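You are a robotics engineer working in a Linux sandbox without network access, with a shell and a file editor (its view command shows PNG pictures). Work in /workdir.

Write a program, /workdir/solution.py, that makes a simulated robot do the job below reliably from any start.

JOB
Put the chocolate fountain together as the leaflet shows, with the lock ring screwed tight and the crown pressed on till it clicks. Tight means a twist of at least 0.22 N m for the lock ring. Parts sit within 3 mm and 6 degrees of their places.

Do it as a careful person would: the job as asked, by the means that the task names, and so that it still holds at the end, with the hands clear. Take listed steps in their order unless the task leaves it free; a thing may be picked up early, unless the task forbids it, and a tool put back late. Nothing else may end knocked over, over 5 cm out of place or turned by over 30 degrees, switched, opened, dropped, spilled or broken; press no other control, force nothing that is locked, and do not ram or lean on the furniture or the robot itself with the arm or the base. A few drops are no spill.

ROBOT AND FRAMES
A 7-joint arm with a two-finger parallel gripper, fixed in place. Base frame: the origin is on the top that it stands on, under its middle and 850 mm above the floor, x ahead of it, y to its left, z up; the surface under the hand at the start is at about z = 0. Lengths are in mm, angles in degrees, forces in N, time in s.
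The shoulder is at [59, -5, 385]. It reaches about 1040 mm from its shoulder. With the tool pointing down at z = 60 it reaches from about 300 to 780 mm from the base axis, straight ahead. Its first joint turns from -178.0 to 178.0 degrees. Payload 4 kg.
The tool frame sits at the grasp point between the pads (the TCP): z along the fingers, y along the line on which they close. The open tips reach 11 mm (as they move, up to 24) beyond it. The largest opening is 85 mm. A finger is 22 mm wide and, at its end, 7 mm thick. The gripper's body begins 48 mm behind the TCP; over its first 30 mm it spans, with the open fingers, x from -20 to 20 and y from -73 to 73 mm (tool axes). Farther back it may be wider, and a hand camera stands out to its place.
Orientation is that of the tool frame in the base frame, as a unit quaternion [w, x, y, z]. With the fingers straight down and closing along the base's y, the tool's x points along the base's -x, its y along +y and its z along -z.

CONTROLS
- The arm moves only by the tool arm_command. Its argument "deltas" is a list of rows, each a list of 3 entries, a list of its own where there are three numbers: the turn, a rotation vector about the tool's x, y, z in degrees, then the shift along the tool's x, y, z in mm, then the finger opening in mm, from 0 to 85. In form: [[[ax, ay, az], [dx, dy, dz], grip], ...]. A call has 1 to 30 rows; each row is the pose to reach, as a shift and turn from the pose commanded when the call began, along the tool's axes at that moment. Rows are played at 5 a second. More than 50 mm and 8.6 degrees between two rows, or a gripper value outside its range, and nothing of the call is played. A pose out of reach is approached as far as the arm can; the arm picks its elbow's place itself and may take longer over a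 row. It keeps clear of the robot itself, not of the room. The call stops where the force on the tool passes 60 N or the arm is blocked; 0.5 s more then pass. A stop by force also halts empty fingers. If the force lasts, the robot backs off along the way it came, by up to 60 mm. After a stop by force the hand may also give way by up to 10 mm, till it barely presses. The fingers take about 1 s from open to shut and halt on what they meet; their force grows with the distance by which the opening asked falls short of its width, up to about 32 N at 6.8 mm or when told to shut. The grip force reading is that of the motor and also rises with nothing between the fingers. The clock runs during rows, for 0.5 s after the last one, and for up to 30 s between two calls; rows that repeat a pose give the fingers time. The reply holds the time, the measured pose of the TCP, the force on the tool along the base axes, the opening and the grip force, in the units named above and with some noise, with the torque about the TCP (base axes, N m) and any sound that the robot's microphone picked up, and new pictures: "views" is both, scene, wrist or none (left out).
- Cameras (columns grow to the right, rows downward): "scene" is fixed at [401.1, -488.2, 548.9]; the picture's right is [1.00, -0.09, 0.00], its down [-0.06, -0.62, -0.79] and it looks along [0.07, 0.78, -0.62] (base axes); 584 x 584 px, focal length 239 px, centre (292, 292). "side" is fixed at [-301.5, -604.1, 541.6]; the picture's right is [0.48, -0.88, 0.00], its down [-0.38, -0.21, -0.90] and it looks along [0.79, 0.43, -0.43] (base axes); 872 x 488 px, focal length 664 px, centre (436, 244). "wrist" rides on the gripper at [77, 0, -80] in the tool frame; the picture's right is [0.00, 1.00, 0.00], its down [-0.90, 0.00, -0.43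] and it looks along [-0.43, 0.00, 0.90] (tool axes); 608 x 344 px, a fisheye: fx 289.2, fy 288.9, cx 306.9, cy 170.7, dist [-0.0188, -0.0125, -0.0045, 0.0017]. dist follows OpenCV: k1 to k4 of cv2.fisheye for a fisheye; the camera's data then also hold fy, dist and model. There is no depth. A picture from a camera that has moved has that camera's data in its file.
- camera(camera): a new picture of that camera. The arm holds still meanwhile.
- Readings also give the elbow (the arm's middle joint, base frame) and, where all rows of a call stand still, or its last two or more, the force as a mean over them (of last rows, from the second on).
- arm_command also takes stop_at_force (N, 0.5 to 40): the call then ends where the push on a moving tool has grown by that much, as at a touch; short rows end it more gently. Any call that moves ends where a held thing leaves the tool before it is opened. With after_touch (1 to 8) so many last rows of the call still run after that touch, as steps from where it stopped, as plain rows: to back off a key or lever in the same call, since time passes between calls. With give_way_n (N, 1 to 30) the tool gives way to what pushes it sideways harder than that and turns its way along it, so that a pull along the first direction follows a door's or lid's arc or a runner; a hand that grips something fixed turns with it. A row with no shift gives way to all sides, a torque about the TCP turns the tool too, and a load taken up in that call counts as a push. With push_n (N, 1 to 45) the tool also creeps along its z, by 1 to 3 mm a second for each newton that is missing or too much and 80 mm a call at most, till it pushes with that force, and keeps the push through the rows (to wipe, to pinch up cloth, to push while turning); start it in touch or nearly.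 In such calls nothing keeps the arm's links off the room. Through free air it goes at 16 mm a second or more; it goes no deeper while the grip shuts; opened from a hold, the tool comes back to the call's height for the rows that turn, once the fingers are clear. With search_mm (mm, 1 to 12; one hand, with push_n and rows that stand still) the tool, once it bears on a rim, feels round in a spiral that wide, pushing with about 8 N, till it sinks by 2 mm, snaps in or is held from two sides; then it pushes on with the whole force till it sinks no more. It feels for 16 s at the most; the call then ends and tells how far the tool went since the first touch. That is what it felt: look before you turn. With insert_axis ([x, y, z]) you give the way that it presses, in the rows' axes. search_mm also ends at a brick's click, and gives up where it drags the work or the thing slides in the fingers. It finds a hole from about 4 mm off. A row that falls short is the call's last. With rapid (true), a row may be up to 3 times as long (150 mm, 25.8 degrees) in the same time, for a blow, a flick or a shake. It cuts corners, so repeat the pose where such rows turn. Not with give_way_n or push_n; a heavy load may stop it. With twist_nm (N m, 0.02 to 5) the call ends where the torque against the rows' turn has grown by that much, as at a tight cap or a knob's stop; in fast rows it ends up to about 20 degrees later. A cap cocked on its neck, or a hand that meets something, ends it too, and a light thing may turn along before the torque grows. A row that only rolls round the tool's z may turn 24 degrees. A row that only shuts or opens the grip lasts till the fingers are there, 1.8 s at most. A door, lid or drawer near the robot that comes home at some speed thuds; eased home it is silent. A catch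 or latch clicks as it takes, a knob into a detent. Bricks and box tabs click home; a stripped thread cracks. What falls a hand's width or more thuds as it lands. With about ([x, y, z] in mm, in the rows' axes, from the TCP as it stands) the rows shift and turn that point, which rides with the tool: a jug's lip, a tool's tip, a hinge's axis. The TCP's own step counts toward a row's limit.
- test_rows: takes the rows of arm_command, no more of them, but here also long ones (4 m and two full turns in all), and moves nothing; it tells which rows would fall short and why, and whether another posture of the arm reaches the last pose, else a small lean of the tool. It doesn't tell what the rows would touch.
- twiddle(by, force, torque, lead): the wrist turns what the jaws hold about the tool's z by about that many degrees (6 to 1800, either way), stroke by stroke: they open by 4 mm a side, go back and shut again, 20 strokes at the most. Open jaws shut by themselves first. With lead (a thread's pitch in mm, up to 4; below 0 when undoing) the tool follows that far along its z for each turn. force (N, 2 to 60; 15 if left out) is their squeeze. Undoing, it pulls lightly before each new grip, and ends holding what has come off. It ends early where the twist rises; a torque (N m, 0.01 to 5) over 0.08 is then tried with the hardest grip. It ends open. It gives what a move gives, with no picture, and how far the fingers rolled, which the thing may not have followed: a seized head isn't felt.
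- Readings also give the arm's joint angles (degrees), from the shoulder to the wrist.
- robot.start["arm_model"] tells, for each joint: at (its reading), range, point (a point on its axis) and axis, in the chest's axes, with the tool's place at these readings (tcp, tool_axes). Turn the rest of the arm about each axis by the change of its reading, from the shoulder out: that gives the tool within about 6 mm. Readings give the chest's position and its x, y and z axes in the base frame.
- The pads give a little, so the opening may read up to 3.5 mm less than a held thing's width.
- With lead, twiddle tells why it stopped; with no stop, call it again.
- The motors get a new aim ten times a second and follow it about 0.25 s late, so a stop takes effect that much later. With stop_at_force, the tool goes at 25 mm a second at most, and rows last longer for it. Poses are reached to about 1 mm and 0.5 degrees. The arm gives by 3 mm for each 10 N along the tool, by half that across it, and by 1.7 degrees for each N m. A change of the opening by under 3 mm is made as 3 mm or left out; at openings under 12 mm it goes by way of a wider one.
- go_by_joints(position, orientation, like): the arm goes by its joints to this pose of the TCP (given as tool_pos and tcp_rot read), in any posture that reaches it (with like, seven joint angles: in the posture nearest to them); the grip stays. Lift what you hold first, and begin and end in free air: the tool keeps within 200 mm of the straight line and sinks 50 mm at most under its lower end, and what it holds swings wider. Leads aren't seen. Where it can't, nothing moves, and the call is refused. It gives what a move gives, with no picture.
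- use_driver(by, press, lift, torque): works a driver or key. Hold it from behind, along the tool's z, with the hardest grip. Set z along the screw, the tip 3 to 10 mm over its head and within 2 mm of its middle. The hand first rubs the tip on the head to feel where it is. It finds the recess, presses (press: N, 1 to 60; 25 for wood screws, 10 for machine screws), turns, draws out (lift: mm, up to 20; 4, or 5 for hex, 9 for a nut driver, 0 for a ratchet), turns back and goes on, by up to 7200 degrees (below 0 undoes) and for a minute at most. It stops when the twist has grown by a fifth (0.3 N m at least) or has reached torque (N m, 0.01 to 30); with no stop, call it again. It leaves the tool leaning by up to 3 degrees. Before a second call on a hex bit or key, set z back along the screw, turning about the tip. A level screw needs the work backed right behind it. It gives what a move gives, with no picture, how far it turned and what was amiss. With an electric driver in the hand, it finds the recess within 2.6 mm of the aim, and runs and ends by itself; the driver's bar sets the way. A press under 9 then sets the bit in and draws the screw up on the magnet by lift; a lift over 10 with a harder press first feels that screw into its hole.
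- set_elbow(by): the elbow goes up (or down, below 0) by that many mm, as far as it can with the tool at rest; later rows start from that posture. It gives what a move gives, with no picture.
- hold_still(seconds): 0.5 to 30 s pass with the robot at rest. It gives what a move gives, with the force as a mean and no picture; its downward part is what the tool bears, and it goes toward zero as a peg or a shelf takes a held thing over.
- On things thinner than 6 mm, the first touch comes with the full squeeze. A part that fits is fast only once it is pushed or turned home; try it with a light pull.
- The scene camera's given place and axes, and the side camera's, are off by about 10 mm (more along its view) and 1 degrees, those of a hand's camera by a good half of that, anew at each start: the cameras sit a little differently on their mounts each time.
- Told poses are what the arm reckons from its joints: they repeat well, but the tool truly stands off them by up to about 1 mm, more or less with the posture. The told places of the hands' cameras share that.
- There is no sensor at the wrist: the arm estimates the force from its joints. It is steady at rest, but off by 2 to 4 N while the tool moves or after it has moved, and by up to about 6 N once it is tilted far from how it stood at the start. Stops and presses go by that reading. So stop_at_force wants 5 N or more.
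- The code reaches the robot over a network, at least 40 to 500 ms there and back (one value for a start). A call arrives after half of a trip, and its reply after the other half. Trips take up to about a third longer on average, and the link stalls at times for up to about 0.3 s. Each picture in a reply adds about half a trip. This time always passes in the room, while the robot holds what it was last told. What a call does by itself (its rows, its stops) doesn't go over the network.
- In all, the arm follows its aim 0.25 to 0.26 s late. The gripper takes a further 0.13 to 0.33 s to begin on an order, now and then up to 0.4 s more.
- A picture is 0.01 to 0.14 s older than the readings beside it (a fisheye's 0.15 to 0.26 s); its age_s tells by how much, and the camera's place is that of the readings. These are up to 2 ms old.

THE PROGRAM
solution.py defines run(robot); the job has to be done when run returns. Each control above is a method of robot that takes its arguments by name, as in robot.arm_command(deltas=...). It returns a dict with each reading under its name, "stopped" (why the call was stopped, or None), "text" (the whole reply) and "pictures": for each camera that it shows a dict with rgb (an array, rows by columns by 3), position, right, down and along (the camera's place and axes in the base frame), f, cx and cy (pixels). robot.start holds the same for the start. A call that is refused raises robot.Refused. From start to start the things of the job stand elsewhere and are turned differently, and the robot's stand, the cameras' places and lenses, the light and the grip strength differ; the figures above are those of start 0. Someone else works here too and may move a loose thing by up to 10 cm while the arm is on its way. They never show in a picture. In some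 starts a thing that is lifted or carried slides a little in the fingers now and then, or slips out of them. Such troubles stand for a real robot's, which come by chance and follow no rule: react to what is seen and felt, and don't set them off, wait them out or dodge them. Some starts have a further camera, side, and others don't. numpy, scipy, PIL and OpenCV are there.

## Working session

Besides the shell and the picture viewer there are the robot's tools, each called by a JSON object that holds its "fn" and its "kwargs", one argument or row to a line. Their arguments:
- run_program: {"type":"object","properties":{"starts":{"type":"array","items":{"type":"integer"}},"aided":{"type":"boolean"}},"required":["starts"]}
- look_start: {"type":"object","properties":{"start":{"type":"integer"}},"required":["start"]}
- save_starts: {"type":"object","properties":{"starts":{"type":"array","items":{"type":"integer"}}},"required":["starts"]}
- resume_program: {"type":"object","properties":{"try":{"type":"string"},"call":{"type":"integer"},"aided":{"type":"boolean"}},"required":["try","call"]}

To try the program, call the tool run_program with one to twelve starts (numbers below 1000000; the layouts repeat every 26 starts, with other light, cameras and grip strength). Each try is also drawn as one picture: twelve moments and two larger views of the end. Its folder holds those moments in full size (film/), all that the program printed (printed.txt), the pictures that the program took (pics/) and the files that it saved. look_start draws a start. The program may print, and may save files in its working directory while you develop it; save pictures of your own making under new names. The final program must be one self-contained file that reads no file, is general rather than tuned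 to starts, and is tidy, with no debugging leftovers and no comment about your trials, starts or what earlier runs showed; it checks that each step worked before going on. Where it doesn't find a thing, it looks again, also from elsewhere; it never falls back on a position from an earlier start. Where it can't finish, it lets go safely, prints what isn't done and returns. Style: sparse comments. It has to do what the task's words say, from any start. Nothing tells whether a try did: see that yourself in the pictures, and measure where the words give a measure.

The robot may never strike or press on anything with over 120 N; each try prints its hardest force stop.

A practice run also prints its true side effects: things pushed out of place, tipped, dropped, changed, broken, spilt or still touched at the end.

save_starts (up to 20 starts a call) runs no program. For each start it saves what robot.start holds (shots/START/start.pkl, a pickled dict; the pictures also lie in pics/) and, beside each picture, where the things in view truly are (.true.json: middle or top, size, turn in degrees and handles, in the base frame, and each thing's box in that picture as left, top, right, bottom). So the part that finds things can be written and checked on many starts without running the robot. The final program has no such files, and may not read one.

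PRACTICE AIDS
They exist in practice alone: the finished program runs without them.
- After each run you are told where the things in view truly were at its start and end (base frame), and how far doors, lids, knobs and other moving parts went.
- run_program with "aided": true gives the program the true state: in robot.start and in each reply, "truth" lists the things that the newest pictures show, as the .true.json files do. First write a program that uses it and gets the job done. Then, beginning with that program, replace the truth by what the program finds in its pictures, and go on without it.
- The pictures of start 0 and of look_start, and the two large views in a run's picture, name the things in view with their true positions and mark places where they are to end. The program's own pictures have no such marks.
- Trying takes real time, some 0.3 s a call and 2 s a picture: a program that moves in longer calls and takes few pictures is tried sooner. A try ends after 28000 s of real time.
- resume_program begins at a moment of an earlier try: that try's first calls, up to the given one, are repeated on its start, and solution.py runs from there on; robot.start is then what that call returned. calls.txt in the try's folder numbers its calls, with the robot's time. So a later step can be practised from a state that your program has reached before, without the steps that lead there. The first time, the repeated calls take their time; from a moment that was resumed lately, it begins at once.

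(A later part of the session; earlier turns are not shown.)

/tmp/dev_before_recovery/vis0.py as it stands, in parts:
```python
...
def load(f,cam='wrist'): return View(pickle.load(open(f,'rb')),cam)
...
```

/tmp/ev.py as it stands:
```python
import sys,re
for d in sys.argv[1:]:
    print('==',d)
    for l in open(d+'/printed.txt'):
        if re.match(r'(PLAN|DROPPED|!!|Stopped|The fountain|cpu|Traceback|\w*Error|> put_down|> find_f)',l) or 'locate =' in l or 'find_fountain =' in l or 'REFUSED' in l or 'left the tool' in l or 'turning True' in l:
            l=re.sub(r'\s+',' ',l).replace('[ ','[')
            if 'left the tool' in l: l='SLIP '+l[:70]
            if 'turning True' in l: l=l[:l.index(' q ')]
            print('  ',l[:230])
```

{"fn": "run_program", "kwargs": {
  "starts": [9,1,2,5],
  "aided": true
}}

```text
start 9: the program ran to its end; ended at 1388 s after 532 calls; force stops 0; side effects: none; picture: runs/025_start9/film.png
truly, at the start (base frame, mm): fountain base middle [441.0, -176.0, 48.0], turned -173.0 degrees; fountain basin middle [234.0, -214.0, 18.0], turned 0.0 degrees; fountain auger middle [100.0, -263.0, 78.0], turned 0.0 degrees; fountain column middle [100.0, -173.0, 80.0], turned 0.0 degrees; large fountain tier middle [612.0, -233.0, 18.0], turned 0.0 degrees; medium fountain tier middle [742.0, -238.0, 17.0], turned 1.0 degrees; small fountain tier middle [751.0, -14.0, 14.0], turned 129.0 degrees; lock ring middle [583.0, -122.0, 9.0], turned 93.0 degrees; fountain crown middle [765.0, -123.0, 12.0], turned -129.0 degrees; fountain leaflet middle [386.0, 71.0, 133.0], turned -1.0 degrees; cake pillar middle [27.0, -213.0, 70.0], turned 0.0 degrees
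truly, at the end (base frame, mm): fountain base middle [441.0, -176.0, 48.0], turned -175.0 degrees; fountain basin middle [441.0, -181.0, 88.0], turned -3.0 degrees; fountain auger middle [441.0, -180.0, 148.0], turned 120.0 degrees; fountain column middle [149.0, -105.0, 22.0], turned 48.0 degrees; large fountain tier middle [612.0, -233.0, 18.0], turned 0.0 degrees; medium fountain tier middle [742.0, -238.0, 17.0], turned 1.0 degrees; small fountain tier middle [751.0, -14.0, 14.0], turned 129.0 degrees; lock ring middle [441.0, -180.0, 80.0], turned 66.0 degrees; fountain crown middle [765.0, -123.0, 12.0], turned -129.0 degrees; cake pillar middle [27.0, -213.0, 70.0], turned 0.0 degrees; cake pillar middle [-25.0, -213.0, 70.0], turned 0.0 degrees; yellow sugar rose middle [6.0, -273.0, 30.0], turned 0.0 degrees; fountain leaflet middle [386.0, 71.0, 133.0], turned -1.0 degrees; star topper middle [-86.0, -212.0, 54.0], turned 0.0 degrees; yellow sugar rose middle [-55.0, -273.0, 30.0], turned 0.0 degrees

start 1: the program ran to its end; ended at 747 s after 387 calls; force stops 0; side effects: none; picture: runs/025_start1/film.png
truly, at the start (base frame, mm): fountain base middle [442.0, -225.0, 48.0], turned 4.0 degrees; fountain basin middle [240.0, -190.0, 18.0], turned 0.0 degrees; fountain auger middle [100.0, -263.0, 78.0], turned 0.0 degrees; fountain column middle [100.0, -173.0, 80.0], turned 0.0 degrees; large fountain tier middle [620.0, -220.0, 18.0], turned -2.0 degrees; medium fountain tier middle [784.0, -264.0, 17.0], turned 137.0 degrees; small fountain tier middle [677.0, -85.0, 16.0], turned -59.0 degrees; lock ring middle [419.0, -77.0, 7.0], turned 102.0 degrees; fountain crown middle [761.0, 30.0, 10.0], turned 12.0 degrees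; cake pillar middle [27.0, -213.0, 70.0], turned 0.0 degrees; yellow sugar rose middle [6.0, -273.0, 30.0], turned 0.0 degrees; cake pillar middle [-25.0, -213.0, 70.0], turned 0.0 degrees; yellow sugar rose middle [-55.0, -273.0, 30.0], turned 0.0 degrees; star topper middle [-86.0, -212.0, 54.0], turned 0.0 degrees; pink sugar rose middle [-114.0, -273.0, 30.0], turned 0.0 degrees
truly, at the end (base frame, mm): fountain base middle [442.0, -225.0, 48.0], turned 0.0 degrees; fountain basin middle [442.0, -222.0, 88.0], turned -25.0 degrees; fountain auger middle [442.0, -221.0, 148.0], turned 100.0 degrees; fountain column middle [442.0, -221.0, 150.0], turned 80.0 degrees; large fountain tier middle [442.0, -221.0, 126.0], turned -24.0 degrees; medium fountain tier middle [442.0, -221.0, 160.0], turned -177.0 degrees; small fountain tier middle [442.0, -221.0, 191.0], turned -59.0 degrees; lock ring middle [442.0, -221.0, 80.0], turned 90.0 degrees; fountain crown middle [442.0, -221.0, 222.0], turned -28.0 degrees; fountain leaflet middle [468.0, 114.0, 133.0], turned 1.0 degrees

start 2: the program ran to its end; ended at 1195 s after 587 calls; force stops 0; side effects: none; picture: runs/025_start2/film.png
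truly, at the start (base frame, mm): fountain base middle [618.0, 23.0, 48.0], turned -177.0 degrees; fountain basin middle [805.0, 69.0, 18.0], turned -178.0 degrees; fountain auger middle [950.0, 113.0, 78.0], turned 180.0 degrees; fountain column middle [759.0, -97.0, 72.0], turned 1.0 degrees; large fountain tier middle [438.0, 83.0, 18.0], turned 180.0 degrees; medium fountain tier middle [277.0, 118.0, 17.0], turned 27.0 degrees; small fountain tier middle [327.0, -148.0, 14.0], turned -73.0 degrees; lock ring middle [454.0, -28.0, 9.0], turned -94.0 degrees; fountain crown middle [376.0, -24.0, 12.0], turned 88.0 degrees
truly, at the end (base frame, mm): fountain base middle [618.0, 24.0, 48.0], turned 176.0 degrees; fountain basin middle [618.0, 20.0, 88.0], turned 153.0 degrees; fountain auger middle [618.0, 20.0, 148.0], turned 17.0 degrees; fountain column middle [618.0, 20.0, 150.0], turned 0.0 degrees; large fountain tier middle [618.0, 20.0, 126.0], turned -161.0 degrees; medium fountain tier middle [619.0, 20.0, 160.0], turned -32.0 degrees; small fountain tier middle [618.0, 20.0, 191.0], turned -164.0 degrees; lock ring middle [618.0, 20.0, 80.0], turned -51.0 degrees; fountain crown middle [618.0, 20.0, 222.0], turned 28.0 degrees; fountain leaflet middle [695.0, -251.0, 133.0], turned 177.0 degrees

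start 5: the program ran to its end; ended at 1034 s after 472 calls; force stops 0; side effects: none; picture: runs/025_start5/film.png
truly, at the start (base frame, mm): fountain base middle [395.0, -207.0, 48.0], turned 0.0 degrees; fountain basin middle [201.0, -176.0, 18.0], turned 9.0 degrees; fountain auger middle [50.0, -263.0, 78.0], turned 0.0 degrees; fountain column middle [50.0, -173.0, 80.0], turned 0.0 degrees; large fountain tier middle [562.0, -233.0, 18.0], turned 0.0 degrees; medium fountain tier middle [769.0, -238.0, 17.0], turned 135.0 degrees; small fountain tier middle [643.0, -130.0, 16.0], turned 0.0 degrees; lock ring middle [628.0, -34.0, 7.0], turned 46.0 degrees; fountain crown middle [437.0, -77.0, 10.0], turned 168.0 degrees; yellow sugar rose middle [-44.0, -273.0, 30.0], turned 0.0 degrees; cake pillar middle [-23.0, -213.0, 70.0], turned 0.0 degrees
truly, at the end (base frame, mm): fountain base middle [394.0, -206.0, 48.0], turned -7.0 degrees; fountain basin middle [394.0, -203.0, 88.0], turned 78.0 degrees; fountain auger middle [394.0, -203.0, 148.0], turned 100.0 degrees; fountain column middle [394.0, -203.0, 150.0], turned 100.0 degrees; large fountain tier middle [394.0, -203.0, 126.0], turned -20.0 degrees; medium fountain tier middle [394.0, -203.0, 160.0], turned 175.0 degrees; small fountain tier middle [394.0, -203.0, 191.0], turned -108.0 degrees; lock ring middle [394.0, -202.0, 80.0], turned 5.0 degrees; fountain crown middle [394.0, -203.0, 222.0], turned -169.0 degrees; fountain leaflet middle [352.0, 110.0, 133.0], turned 2.0 degrees
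```

```bash
cd /workdir/runs; python3 /tmp/ev.py 025_start*
```

```text
== 025_start1
   PLAN [('medium tier', 'z', 220)] 
   DROPPED medium tier z 220 rel [146.7 -75.7 224.2] 
   !! TROUBLE dropped on purpose 
   !! TROUBLE there is no clear way for the arm 
    locate = v42-45 9.4/0.66 [586.7 -301.2 16.8] lean 0 TRUE [587.0, -301.0, 17.0] tilt 0 rel [144.9 -79.8 17. ] 
   !! TROUBLE there is no clear way for the arm 
    locate = v46-49 8.8/0.65 [586.8 -301.3 17.2] lean 1 TRUE [587.0, -301.0, 17.0] tilt 0 rel [144.9 -79.8 17. ] 
   SLIP  #385 arm_c 3 t742.4 p[438.9, -220.1, 285.9] F[0.6, -1.5, -1.7] gap 36
   The fountain is put together. 
   cpu 46 views 66 
== 025_start2
   PLAN [('auger', 'r', 47), ('small tier', 'r', 58)] 
    REFUSED go_by_joints it found no way there; nothing moved 
    REFUSED go_by_joints it found no way there; nothing moved 
    REFUSED go_by_joints it found no way there; nothing moved 
   DROPPED auger r 47 rel [43.6 12.2 134.8] 
   !! TROUBLE dropped on purpose 
    locate = v27-31 3.2/0.49 [601.4 28.8 106.3] lean 90; 3.1/0.48 [428.2 170.2 7.6] lean 88; 1.9/0.43 [374.4 170. 8.6] lean 88 TRUE [601.0, 28.0, 106.0] tilt 90 rel [-16.6 7.8 105.7] 
    locate = v32-36 3.4/0.47 [601.6 28.9 106.4] lean 89 TRUE [601.0, 28.0, 106.0] tilt 90 rel [-16.6 7.8 105.7] 
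    REFUSED go_by_joints it found no way there; nothing moved 
    REFUSED go_by_joints it found no way there; nothing moved 
   DROPPED small tier r 58 rel [-53.1 9.6 246.2] 
   !! TROUBLE dropped on purpose 
    locate = v59-63 8.5/0.65 [411. 49.8 15.5] lean 180 TRUE [410.0, 50.0, 17.0] tilt 176 rel [-207.5 29.8 16.1] 
    locate = v64-68 8.6/0.64 [410.6 49.9 15.7] lean 180 TRUE [410.0, 50.0, 17.0] tilt 176 rel [-207.5 29.8 16.1] 
    plan_grasp = pad [0. -34.2 4.6] z [0. 7.1 7.1] x [10. 0. 0.] w 6.6 turning True
   > put_down 
    locate = v71-75 7.1/0.57 [471.8 -60.9 16.3] lean 180 TRUE [472.0, -61.0, 16.0] tilt 180 rel [-145.5 -81.2 15.1] 
    locate = v76-80 7.9/0.61 [472. -60.4 16.3] lean 179 TRUE [472.0, -61.0, 16.0] tilt 180 rel [-145.5 -81.2 15.1] 
    plan_grasp = pad [0. 34.2 4.6] z [0. -7.1 7.1] x [10. 0. 0.] w 6.6 turning True
   > put_down 
    locate = v83-87 10.6/0.72 [409.1 137.8 15.9] lean 0 TRUE [409.0, 138.0, 16.0] tilt 0 rel [-208.5 117.8 15.1] 
    locate = v88-92 10.4/0.72 [409.1 138.1 15.9] lean 1 TRUE [409.0, 138.0, 16.0] tilt 0 rel [-208.5 117.8 15.1] 
   SLIP  #585 arm_c 3 t1190.4 p[614.1, 20.1, 285.9] F[0.2, 0.2, -0.4] gap 39.2
   The fountain is put together. 
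   cpu 90 views 104 
== 025_start5
   PLAN [('lock ring', 'z', 55), ('small tier', 'r', 106)] 
   !! TROUBLE the lock ring is not between the fingers 
    locate = v21-25 4.5/0.50 [682.1 -9.6 7.2] lean 0; 2.3/0.47 [479.6 -171.7 29.1] lean 89; 1.5/0.40 [479.4 -102.4 28.8] lean 89 TRUE [682.0, -9.0, 7.0] tilt 0 rel [287.4 194.6 8. ] 
   !! TROUBLE there is no clear way for the arm 
   !! TROUBLE there is no clear way for the arm 
    locate = v26-28 5.2/0.59 [681.9 -9.6 7.2] lean 2 TRUE [682.0, -9.0, 7.0] tilt 0 rel [287.4 194.6 8. ] 
   DROPPED lock ring z 55 rel [144.2 97.2 57.3] 
   !! TROUBLE dropped on purpose 
    locate = v31-35 10.2/0.74 [538.6 -105.9 9.2] lean 0; 1.2/0.41 [323. 19.4 30.1] lean 90; 1.1/0.37 [481.3 -178.1 30.4] lean 91 TRUE [539.0, -106.0, 9.0] tilt 0 rel [144.4 97.6 10. ] 
    locate = v36-40 10.8/0.77 [538.6 -105.7 9.1] lean 0 TRUE [539.0, -106.0, 9.0] tilt 0 rel [144.4 97.6 10. ] 
   DROPPED small tier r 106 rel [102.1 29. 224.1] 
   !! TROUBLE dropped on purpose 
    locate = v69-73 10.3/0.71 [561.1 -138.4 16.4] lean 0; 1.2/0.37 [480.6 54.8 15. ] lean 179 TRUE [561.0, -137.0, 16.0] tilt 0 rel [167.5 66.1 15.3] 
    locate = v74-78 9.3/0.67 [561.3 -137.3 16.5] lean 1 TRUE [561.0, -137.0, 16.0] tilt 0 rel [167.5 66.1 15.3] 
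   SLIP  #470 arm_c 3 t1029.2 p[393.1, -203.5, 287.6] F[0.1, 1.0, 0.3] gap 38.
   The fountain is put together. 
   cpu 72 views 90 
== 025_start9
   PLAN [('column', 'r', 87), ('large tier', 'z', 147), ('medium tier', 'z', 77), ('small tier', 'z', 177)] 
   !! TROUBLE the basin is not where it was 
   !! TROUBLE there is no clear way for the arm 
    locate = v15-18 9.4/0.60 [285.8 -248.9 17. ] lean 0 TRUE [286.0, -248.0, 18.0] tilt 0 rel [-155.8 -67.1 18.1] 
    locate = v19-23 10.0/0.59 [285.9 -249.4 17.4] lean 0 TRUE [286.0, -248.0, 18.0] tilt 0 rel [-155.8 -67.1 18.1] 
   DROPPED column r 87 rel [-83. 2.4 213. ] 
   !! TROUBLE dropped on purpose 
    locate = v42-46 4.0/0.48 [149.8 -107.2 22.3] lean 95 TRUE [149.0, -105.0, 22.0] tilt 95 rel [-292.6 76.5 21.6] 
   !! TROUBLE there is no clear way for the arm 
    locate = v47-50 2.5/0.41 [149.9 -106.3 22.4] lean 95 TRUE [149.0, -105.0, 22.0] tilt 95 rel [-292.6 76.5 21.6] 
   !! TROUBLE the column cannot be reached 
   !! TROUBLE there is no clear way for the arm 
    locate = v51-54 2.6/0.41 [149.9 -106.3 22.5] lean 95 TRUE [149.0, -105.0, 22.0] tilt 95 rel [-292.6 76.5 21.6] 
   !! TROUBLE there is no clear way for the arm 
    locate = v55-58 2.8/0.42 [150. -106.4 22.3] lean 95 TRUE [149.0, -105.0, 22.0] tilt 95 rel [-292.6 76.5 21.6] 
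   !! TROUBLE the column cannot be reached 
   !! TROUBLE there is no clear way for the arm 
    locate = v59-62 2.3/0.40 [150. -106.1 22.2] lean 95 TRUE [149.0, -105.0, 22.0] tilt 95 rel [-292.6 76.5 21.6] 
   !! TROUBLE there is no clear way for the arm 
    locate = v63-66 2.7/0.42 [150. -106.3 22.4] lean 95 TRUE [149.0, -105.0, 22.0] tilt 95 rel [-292.6 76.5 21.6] 
   !! TROUBLE the column cannot be reached 
   !! TROUBLE there is no clear way for the arm 
    locate = v67-70 2.6/0.41 [149.8 -106.5 22.2] lean 95 TRUE [149.0, -105.0, 22.0] tilt 95 rel [-292.6 76.5 21.6] 
   !! TROUBLE there is no clear way for the arm 
    locate = v71-74 2.3/0.40 [150. -106.3 22.6] lean 95 TRUE [149.0, -105.0, 22.0] tilt 95 rel [-292.6 76.5 21.6] 
    locate = v67-85 3.4/0.42 [150. -106.8 22.1] lean 95 TRUE [149.0, -105.0, 22.0] tilt 95 rel [-292.6 76.5 21.6] 
   !! TROUBLE there is no clear way for the arm 
    locate = v86-89 2.3/0.40 [149.7 -106.1 22.3] lean 95 TRUE [149.0, -105.0, 22.0] tilt 95 rel [-292.6 76.5 21.6] 
    locate = v67-85 3.3/0.42 [150. -106.8 22. ] lean 95 TRUE [149.0, -105.0, 22.0] tilt 95 rel [-292.6 76.5 21.6] 
   !! TROUBLE there is no clear way for the arm 
    locate = v90-93 2.9/0.42 [150. -106.2 22.3] lean 95 TRUE [149.0, -105.0, 22.0] tilt 95 rel [-292.6 76.5 21.6] 
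   !! TROUBLE the column cannot be reached 
   !! TROUBLE there is no clear way for the arm 
    locate = v94-97 2.9/0.43 [149.8 -106.2 22.1] lean 95; 1.5/0.46 [346.1 -217.2 165. ] lean 160 TRUE [149.0, -105.0, 22.0] tilt 95 rel [-292.6 76.5 21.6] 
   !! TROUBLE there is no clear way for the arm 
    locate = v98-101 2.4/0.41 [150.3 -106.4 22.1] lean 96 TRUE [149.0, -105.0, 22.0] tilt 95 rel [-292.6 76.5 21.6] 
    locate = v102-106 1.1/0.41 [393.7 -227.7 69.9] lean 143 TRUE [149.0, -105.0, 22.0] tilt 95 rel [-292.6 76.5 21.6] 
    locate = v94-117 3.7/0.44 [149.9 -106.4 21.9] lean 95 TRUE [149.0, -105.0, 22.0] tilt 95 rel [-292.6 76.5 21.6] 
   !! TROUBLE there is no clear way for the arm 
    locate = v118-121 2.3/0.40 [149.9 -106.2 22.1] lean 96 TRUE [149.0, -105.0, 22.0] tilt 95 rel [-292.6 76.5 21.6] 
    locate = v94-117 3.7/0.44 [149.9 -106.4 21.9] lean 95 TRUE [149.0, -105.0, 22.0] tilt 95 rel [-292.6 76.5 21.6] 
   !! TROUBLE there is no clear way for the arm 
    locate = v122-125 2.4/0.40 [149.9 -106.3 22.3] lean 95 TRUE [149.0, -105.0, 22.0] tilt 95 rel [-292.6 76.5 21.6] 
   !! TROUBLE the column cannot be found 
   Stopped, as the column cannot be found. Not done: put on the column, put on the large tier, put on the medium tier, put on the small tier, put on the crown, press the crown on. 
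   cpu 338 views 126 
```

```bash
cd /workdir/runs; grep -n -B3 -A2 'REFUSED' 025_start2/printed.txt | cut -c1-170 | head -40; awk '/turning True/{c++} c==1' 025_start2/printed.txt | head -48 | cut -c1-200
```

```text
123-> put_on lock ring
124-   #95 go_by 0  t173.8 p[453.5, -26.6, 130.5] F[0.8, -0.2, -1.3] gap 57.5 q3 -17.6 H[-1.6  0.1 17.5] tilt 0 
125-   #96 go_by 0  t174.9 p[453.2, -26.8, 147.1] F[-0.4, -0.3, -1.9] gap 57.5 q3 -18.2 H[-1.4 -0.2 17.2] tilt 0 
126:   REFUSED go_by_joints it found no way there; nothing moved
127-   #98 arm_c 9  t177.4 p[636.0, 51.8, 184.4] F[1.1, -1.3, -1.6] gap 57.5 q3 -20.3 H[-1.8 -0.2 17.1] tilt 21 
128:   REFUSED go_by_joints it found no way there; nothing moved
129-   #100 arm_c 6  t179.3 p[616.7, 28.1, 153.9] F[1.7, 0.0, 0.2] gap 57.5 q3 -54.8 H[-1.5  0.3 17. ] tilt 2 
130:   REFUSED go_by_joints it found no way there; nothing moved
131-   #102 arm_c 1  t180.2 p[616.0, 18.4, 153.5] F[0.7, -0.5, -0.7] gap 57.5 q3 -54.7 H[-1.5  0.1 17.6] tilt 0 
132-   #103 arm_c 1 {'views': 'wrist'} t181.0 p[615.9, 18.2, 153.6] F[0.9, -0.8, -0.6] gap 57.5 q3 -54.6 H[-1.4 -0.1 17.7] tilt 0 
--
275-> put_on auger
276-   #212 go_by 0  t480.9 p[555.2, 14.7, 249.4] F[1.5, -0.8, -1.6] gap 23.9 q3 0.4 H[-30.6  -0.6  39.7] tilt 90 
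277-   #213 go_by 0  t482.0 p[555.0, 14.5, 265.7] F[1.7, -0.6, -1.4] gap 23.9 q3 0.4 H[-30.6  -0.4  40.1] tilt 90 
278:   REFUSED go_by_joints it found no way there; nothing moved
279-   #215 arm_c 12  t485.0 p[619.9, 16.0, 228.8] F[0.1, -0.7, -2.2] gap 23.9 q3 12.5 H[-30.2  -0.8  40.2] tilt 75 
280:   REFUSED go_by_joints it found no way there; nothing moved
281-   #217 arm_c 12  t488.2 p[615.4, 23.9, 248.5] F[-0.2, -0.2, -1.7] gap 23.9 q3 63.6 H[-31.   -0.9  40.5] tilt 20 
282-   #218 go_by 0  t495.0 p[603.5, 30.6, 265.2] F[1.1, -1.1, -1.2] gap 23.9 q3 0.9 H[-31.3  -0.3  39. ] tilt 2 
   plan_grasp = pad [  0.  -34.2   4.6] z [0.  7.1 7.1] x [10.  0.  0.] w 6.6 turning True q [ 38.6  65.2   0.   83.4  26.3  71.8 -70.8]
   #387 go_by 0  t811.4 p[463.5, 61.3, 240.9] F[-0.6, 1.0, -1.6] gap 85.3 q3 -0.2  
   #388 go_by 0  t812.9 p[430.8, 129.5, 199.8] F[-1.1, 2.1, -1.0] gap 85.3 q3 0.6  
   #389 go_by 0  t814.3 p[431.3, 129.3, 72.4] F[-1.9, 1.6, -0.8] gap 85.3 q3 1.9  
   #390 arm_c 1  t816.1 p[431.0, 129.3, 72.9] F[-1.8, 0.3, -1.3] gap 20.4 q3 1.8  
   #391 arm_c 1 {'views': 'wrist'} t816.9 p[431.0, 129.3, 72.9] F[-1.9, 0.4, -1.4] gap 20.4 q3 1.8  
     fit v[69] small tier foot [410.7  49.6  29.3] tilt [0.  0.4] moved [ 0.1 -0.3  0.1] sup 0.59 n 228
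   #392 arm_c 11 {'stop_at_force': 8} t819.7 p[421.6, 91.1, 33.4] F[-1.3, 2.5, -1.6] gap 20.4 q3 3.4  
   #393 arm_c 1 {'views': 'wrist'} t820.5 p[421.9, 91.7, 34.2] F[-1.2, 2.5, -1.4] gap 20.4 q3 3.4  
     fit v[70] small tier foot [410.3  49.4  29.5] tilt [0.  0.4] moved [-0.4 -0.2  0.2] sup 0.62 n 227
     fit v[69, 70] small tier foot [411.   49.9  29.8] tilt [0.  0.3] moved [0.3 0.4 0.6] sup 0.60 n 453
   #394 arm_c 1  t821.4 p[422.0, 92.9, 35.2] F[-1.1, 2.0, -1.5] gap 20.4 q3 3.4  
   #395 arm_c 1  t823.0 p[422.0, 92.9, 35.0] F[-0.9, 1.5, -1.8] gap 3.6 q3 3.4  
   #396 arm_c 2  t823.9 p[422.1, 92.9, 35.0] F[-0.8, 1.5, -1.9] gap 3.6 q3 3.4  
   #397 arm_c 4 {'stop_at_force': 20} t825.3 p[421.7, 92.4, 47.5] F[-2.1, 0.9, -2.6] gap 3.6 q3 3.4 H[ 0.  29.4 36.9] tilt 153 
   #398 arm_c 3  t826.5 p[422.4, 92.7, 75.1] F[-2.2, 1.9, -2.2] gap 3.6 q3 2.3 H[ 0.2 28.5 36.8] tilt 153 
> put_down 
   #399 go_by 0  t828.2 p[422.4, 92.6, 115.8] F[-0.5, 0.7, -2.6] gap 3.6 q3 2.3 H[ 0.4 29.3 37.2] tilt 153 
   #400 go_by 0  t832.0 p[406.3, 28.6, 115.3] F[-1.9, 2.1, -3.4] gap 3.6 q3 2.0 H[-0.2 29.2 37. ] tilt 121 
   #401 go_by 0  t835.7 p[422.4, 4.6, 122.5] F[0.0, 0.8, -3.4] gap 3.6 q3 0.2 H[-0.2 29.2 36.6] tilt 87 
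   #402 go_by 0  t837.9 p[434.2, 9.3, 120.7] F[-0.9, 0.8, -2.9] gap 3.6 q3 -0.4 H[ 0.5 29.4 36.4] tilt 79 
   #403 arm_c 5 {'stop_at_force': 8} t840.0 p[434.3, 9.1, 83.5] F[0.8, 2.1, -3.0] gap 3.6 q3 -0.2 H[-0.3 29.1 36.6] tilt 79 
   #404 arm_c 11 {'stop_at_force': 6} t842.1 p[434.2, 9.3, 74.2] F[-1.0, 0.4, -1.6] gap 3.6 q3 -0.2 H[ 0.6 28.9 36.3] tilt 79 stopped in row 8: the force on the tool changed by as much as was asked; t
> let_go small tier
   #405 arm_c 1  t843.3 p[434.2, 9.3, 74.2] F[-0.8, 0.5, -2.2] gap 20.0 q3 -0.2  
   #406 arm_c 12 {'stop_at_force': 15} t846.3 p[416.8, 39.0, 78.4] F[0.3, 0.6, -2.7] gap 20.0 q3 -2.8  
   #407 arm_c 5 {'stop_at_force': 20} t849.1 p[416.4, 39.1, 133.5] F[0.6, 0.1, -3.7] gap 20.0 q3 -3.4  
> search small tier
   #408 arm_c 1  t850.9 p[416.4, 38.8, 133.4] F[0.4, 0.1, -3.5] gap 85.3 q3 -3.4  
   #409 go_by 0  t852.2 p[416.7, 39.1, 200.4] F[0.6, 0.5, -3.8] gap 85.3 q3 -4.2  
   #410 go_by 0  t853.6 p[425.7, 15.8, 214.5] F[-0.6, 2.0, -3.0] gap 85.3 q3 -3.7  
   #411 go_by 0  t855.1 p[432.6, -3.4, 227.2] F[-0.5, 0.9, -2.3] gap 85.3 q3 -3.6  
   #412 go_by 0  t856.8 p[440.7, -22.6, 239.5] F[-1.8, 1.5, -1.2] gap 85.3 q3 -3.3  
   #413 go_by 0  t858.5 p[446.8, -39.2, 250.2] F[-0.6, 1.0, -0.1] gap 85.3 q3 -3.3  
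   #414 go_by 0  t860.3 p[453.3, -55.5, 260.2] F[-0.4, 1.1, -0.9] gap 85.3 q3 -0.9  
   #415 go_by 0  t861.5 p[455.3, -61.9, 264.4] F[0.9, 0.7, -0.4] gap 85.3 q3 0.2  
   #416 arm_c 1 {'views': 'wrist'} t862.3 p[455.4, -61.9, 264.3] F[0.8, 0.8, -0.5] gap 85.3 q3 0.2  
   #417 go_by 0  t865.3 p[542.8, 25.8, 288.0] F[-0.8, 0.6, 0.0] gap 85.3 q3 1.5  
   #418 go_by 0  t866.4 p[554.9, 37.8, 292.6] F[-1.1, 1.9, -0.3] gap 85.3 q3 0.4  
   #419 arm_c 1 {'views': 'wrist'} t867.2 p[554.9, 37.8, 292.5] F[-1.1, 1.7, -0.5] gap 85.3 q3 0.4  
   #420 go_by 0  t869.7 p[446.0, 50.2, 295.5] F[-0.6, 1.1, -0.4] gap 85.3 q3 -1.5  
   #421 go_by 0  t871.3 p[384.9, 56.7, 297.0] F[-0.7, 0.2, -0.5] gap 85.3 q3 -2.0  
   #422 arm_c 1 {'views': 'wrist'} t872.1 p[385.1, 56.5, 297.0] F[-0.6, 0.1, -0.4] gap 85.3 q3 -2.0  
   #423 go_by 0  t876.0 p[386.5, 16.1, 294.6] F[-0.9, 1.1, -0.1] gap 85.3 q3 1.1  
   #424 go_by 0  t879.8 p[384.6, -24.0, 294.1] F[0.8, 1.0, -0.5] gap 85.3 q3 0.8  
   #425 go_by 0  t883.6 p[379.1, -66.4, 295.8] F[0.8, -0.3, -0.4] gap 85.3 q3 2.8  
   #426 go_by 0  t886.5 p[372.3, -97.3, 297.5] F[-0.1, -1.0, -1.0] gap 85.3 q3 4.8  
   #427 arm_c 1 {'views': 'wrist'} t887.3 p[372.3, -97.1, 297.4] F[-0.2, -1.1, -1.2] gap 85.3 q3 4.8  
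```

```bash
cd /workdir/runs; sed -n '95,103p;212,219p' 025_start2/calls.txt | cut -c1-330; grep -B1 -A1 "plan_grasp = " 025_start2/printed.txt | grep 'q \[' | cut -c1-200 | head -5; python3 - <<'E'
import pickle
for x in pickle.load(open('/workdir/runs/025_start2/views.pkl','rb')):
    if 85<x['call']<110 or 200<x['call']<225: print(x['call'],x['reading']['joint angles'])
E
awk '/turning True/{c++} c==2' 025_start2/printed.txt | sed -n '12,26p' | cut -c1-200
```

```text
95 173.8 s go_by_joints
96 174.9 s go_by_joints
97 177.4 s arm_command
98 179.3 s arm_command
99 180.2 s arm_command
100 181.0 s arm_command
101 182.8 s arm_command
102 183.6 s arm_command
103 185.1 s arm_command
212 488.2 s arm_command
213 495.0 s go_by_joints
214 495.9 s go_by_joints
215 496.6 s arm_command
216 498.1 s arm_command
217 498.9 s arm_command
218 499.7 s arm_command
219 500.9 s arm_command
   plan_grasp = pad [ 0.  87.4 22. ] z [ 0.  -1.5 -9.9] x [10.  0.  0.] w 4 turning False q [14.3 66.4  0.  53.7  8.5 55.3 30.6]
   plan_grasp = pad [ 0.  0. 16.] z [ 2.1  0.  -9.8] x [9.8 0.  2.1] w 58 turning False q [-11.8  44.9 -20.  126.3 -93.1 -22.1  52.7]
   plan_grasp = pad [  0.    0.  112.2] z [ 8.5  0.  -5.3] x [5.3 0.  8.5] w 24 turning False q [ -5.2  75.2   0.   42.7 -72.5  39.2  96. ]
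   plan_grasp = pad [  0.    0.  112.2] z [ 8.5  0.  -5.3] x [5.3 0.  8.5] w 24 turning False q [-15.9  36.6   0.  121.2 -91.9  26.4 -68.9]
   plan_grasp = pad [  0.   0. 129.] z [ 2.6  0.  -9.7] x [9.7 0.  2.6] w 32 turning False q [-8.7 54.1  0.  61.8 -2.6 49.3  9.1]
88 [-10.7, 45.1, -18.0, 125.9, -93.2, -20.5, 52.8]
90 [-11.2, 54.5, -18.4, 125.2, -71.3, -23.7, 32.0]
103 [-30.7, 57.3, -54.6, 94.1, -120.1, -47.6, 152.9]
105 [-29.9, 59.1, -52.7, 94.8, -117.7, -45.2, 151.0]
205 [-16.2, 36.7, -0.2, 121.4, -92.4, 26.5, -68.2]
207 [-12.2, 44.5, 2.5, 123.0, -111.9, 29.7, -49.1]
220 [31.1, 39.9, 1.1, 114.8, -89.9, -53.2, 30.0]
222 [32.7, 44.3, 1.8, 114.8, -87.2, -54.9, 24.5]
     fit v[82] small tier foot [472.2 -60.6  29.7] tilt [0.1 0.6] moved [ 0.2 -0.4 -0. ] sup 0.57 n 236
     fit v[81, 82] small tier foot [472.3 -60.6  29.5] tilt [0.1 0.4] moved [ 0.3 -0.3 -0.1] sup 0.53 n 479
   #459 arm_c 1  t963.9 p[451.7, -21.7, 34.7] F[-0.4, 0.7, -0.6] gap 5.2 q3 3.0  
   #460 arm_c 2  t964.9 p[451.7, -21.7, 34.8] F[-0.4, 0.7, -0.7] gap 5.2 q3 3.0  
   #461 arm_c 3 {'stop_at_force': 20} t966.1 p[452.0, -21.6, 46.5] F[-1.3, 0.1, -2.7] gap 5.2 q3 3.0 H[  0.2 -25.1  39.4] tilt 165 
   #462 arm_c 3  t967.3 p[451.4, -21.8, 74.4] F[0.0, 0.3, -2.6] gap 5.2 q3 2.8 H[  0.4 -24.9  39.1] tilt 165 
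> put_down 
   #463 go_by 0  t969.1 p[451.1, -21.5, 114.2] F[-0.5, 1.1, -2.2] gap 5.2 q3 2.3 H[  0.3 -24.6  39.9] tilt 165 
   #464 go_by 0  t972.9 p[444.4, 5.8, 115.2] F[0.0, -1.3, -2.4] gap 5.2 q3 2.5 H[  0.4 -24.4  39.6] tilt 148 
   #465 go_by 0  t976.5 p[436.2, 41.3, 116.7] F[1.2, -0.5, -3.6] gap 5.2 q3 0.4 H[  0.6 -24.9  39.9] tilt 115 
   #466 go_by 0  t978.7 p[429.1, 72.7, 118.0] F[0.6, -0.8, -3.8] gap 5.2 q3 0.7 H[  0.4 -25.4  39.6] tilt 89 
   #467 go_by 0  t980.9 p[420.9, 108.3, 119.9] F[0.0, 1.8, -2.0] gap 5.2 q3 1.4 H[  0.6 -24.6  39.1] tilt 69 
   #468 go_by 0  t982.1 p[418.3, 120.2, 120.2] F[1.0, 1.5, -2.7] gap 5.2 q3 1.7 H[  0.8 -24.9  39.5] tilt 68 
   #469 arm_c 5 {'stop_at_force': 8} t984.1 p[418.2, 120.0, 84.0] F[-1.8, 0.7, -3.3] gap 5.2 q3 1.9 H[  0.1 -25.6  39. ] tilt 68 
   #470 arm_c 12 {'stop_at_force': 6} t986.6 p[417.7, 120.5, 70.7] F[-1.6, 1.4, -3.5] gap 5.2 q3 2.0 H[  0.3 -25.2  39.7] tilt 68 stopped in row 10: the force on the tool changed by as much as was ask
```

```bash
cd /workdir/runs; grep -h -A1 '^> put_on basin' 02[345]*/printed.txt | grep -o 'gap [^ ]*' | sort | uniq -c | tr '\n' ' '; echo; grep -h -o 'gap -\?[01]\.[0-9] ' */printed.txt | sort | uniq -c | tr '\n' ' '; echo; grep -h 'left the tool' 02[23]*/printed.txt | cut -c1-110; grep -A14 'not between' 025_start5/printed.txt | cut -c1-150 | head -3;  grep -B8 'not between' 025_start5/printed.txt | cut -c1-150 | head -9
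```

```text
      1 gap 2.7       1 gap 2.8       2 gap 3.0       5 gap 3.1       4 gap 3.2       5 gap 3.3       1 gap 3.4       1 gap 4.0       1 gap 4.1       1 gap 4.4       4 gap 4.8       1 gap 5.0       2 gap 5.1       2 gap 5.2 
      7 gap 0.0  
   #322 arm_c 3  t613.8 p[437.4, -211.8, 288.7] F[0.9, 0.1, 0.3] gap 38.4 q3 -0.5  T[0.1, -0.12, -0.11] roll -
   #347 arm_c 3  t701.0 p[597.3, 198.6, 293.1] F[0.9, -0.6, -0.3] gap 38.0 q3 0.0  T[0.1, 0.02, 0.09] roll 20.
   #315 arm_c 3  t689.7 p[436.8, -218.8, 293.7] F[0.2, 1.3, -0.9] gap 39.2 q3 -0.5  T[-0.22, 0.05, -0.11] roll
   #300 arm_c 3  t597.0 p[445.8, -238.2, 287.2] F[0.9, -0.9, -2.4] gap 38.1 q3 -0.2  T[0.08, 0.13, 0.02] roll 
   #329 arm_c 3  t786.8 p[439.3, -194.9, 282.0] F[-0.2, -0.2, -0.1] gap 38.1 q3 1.1  T[0.1, 0.02, -0.18] roll 
   #134 go_by 0  t317.9 p[297.5, -238.6, 336.1] F[0.9, -0.2, 1.0] gap 0.0 q3 8.9 H[-56.5   1.2 256.3] tilt 4 h
   #156 arm_c 4  t357.7 p[285.8, -247.8, 209.4] F[1.2, 0.0, -0.4] gap 0.0 q3 -1.8 H[-31.9  -1.7 135.8] tilt 2 
   #181 go_by 0  t401.3 p[398.0, -225.2, 296.4] F[-1.1, 1.8, -0.7] gap 0.0 q3 -0.7 H[  7.8  -6.2 216.5] tilt 9
   #258 go_by 0  t533.1 p[786.9, 24.7, 180.6] F[-1.3, 0.2, -3.1] gap 29.7 q3 -1.4 H[-104.7   34.5  129.2] tilt
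   #335 arm_c 3  t656.9 p[427.5, -219.5, 286.7] F[1.2, -0.1, 0.5] gap 38.1 q3 -0.7  T[-0.02, 0.15, 0.22] roll 
   #312 arm_c 3  t683.9 p[434.6, -202.9, 292.6] F[-0.2, 0.2, -1.6] gap 39.8 q3 1.6  T[-0.03, -0.14, -0.04] rol
   #324 arm_c 3  t661.0 p[434.9, -188.5, 291.5] F[-0.6, 0.0, -0.3] gap 38.0 q3 0.7  T[0.01, -0.02, -0.03] roll
   #335 arm_c 3  t673.0 p[551.0, 195.7, 286.2] F[0.9, 0.0, -0.9] gap 34.8 q3 -0.9  T[0.04, 0.17, -0.11] roll 2
   #304 arm_c 3  t574.8 p[382.4, -188.5, 289.0] F[-1.7, 2.1, 1.5] gap 37.1 q3 0.3  T[-0.35, -0.26, 0.01] roll 
   #327 go_by 0  t694.0 p[437.1, 43.9, 290.9] F[1.3, -0.3, 0.0] gap 38.1 q3 15.5 H[-106.1 -156.4  261.5] tilt 
!! TROUBLE the lock ring is not between the fingers
Once more, as the lock ring is not between the fingers.
> let_go lock ring
   #80 go_by 0  t156.8 p[627.5, -33.5, 200.1] F[-1.3, -0.9, -0.4] gap 30.0 q3 -0.9  
   #81 go_by 0  t158.8 p[627.4, -33.7, 77.3] F[0.0, -1.0, 0.5] gap 30.0 q3 -0.3  
   #82 arm_c 1  t161.0 p[627.5, -33.8, 77.3] F[0.1, -0.8, 0.4] gap 84.4 q3 -0.3  
   #83 arm_c 1 {'views': 'wrist'} t162.0 p[627.5, -33.8, 77.2] F[0.0, -0.9, 0.4] gap 84.4 q3 -0.3  
     fit v[19] lock ring foot [627.5 -34.6   0.3] tilt [ 0.4 -0. ] moved [ 0.  -0.7  0.3] sup 0.58 n 278
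   #84 arm_c 11 {'stop_at_force': 8} t165.2 p[629.0, -34.0, 24.4] F[-0.3, -0.3, 6.6] gap 84.7 q3 -0.2  
   #85 arm_c 1 {'views': 'wrist'} t166.2 p[628.8, -34.3, 24.5] F[-0.5, -0.4, 6.2] gap 84.7 q3 -0.3  
     fit v[20] lock ring foot [628.3 -34.9   0.7] tilt [ 0.4 -0. ] moved [ 0.7 -0.3  0.4] sup 0.17 n 347
!! TROUBLE the lock ring is not between the fingers
```

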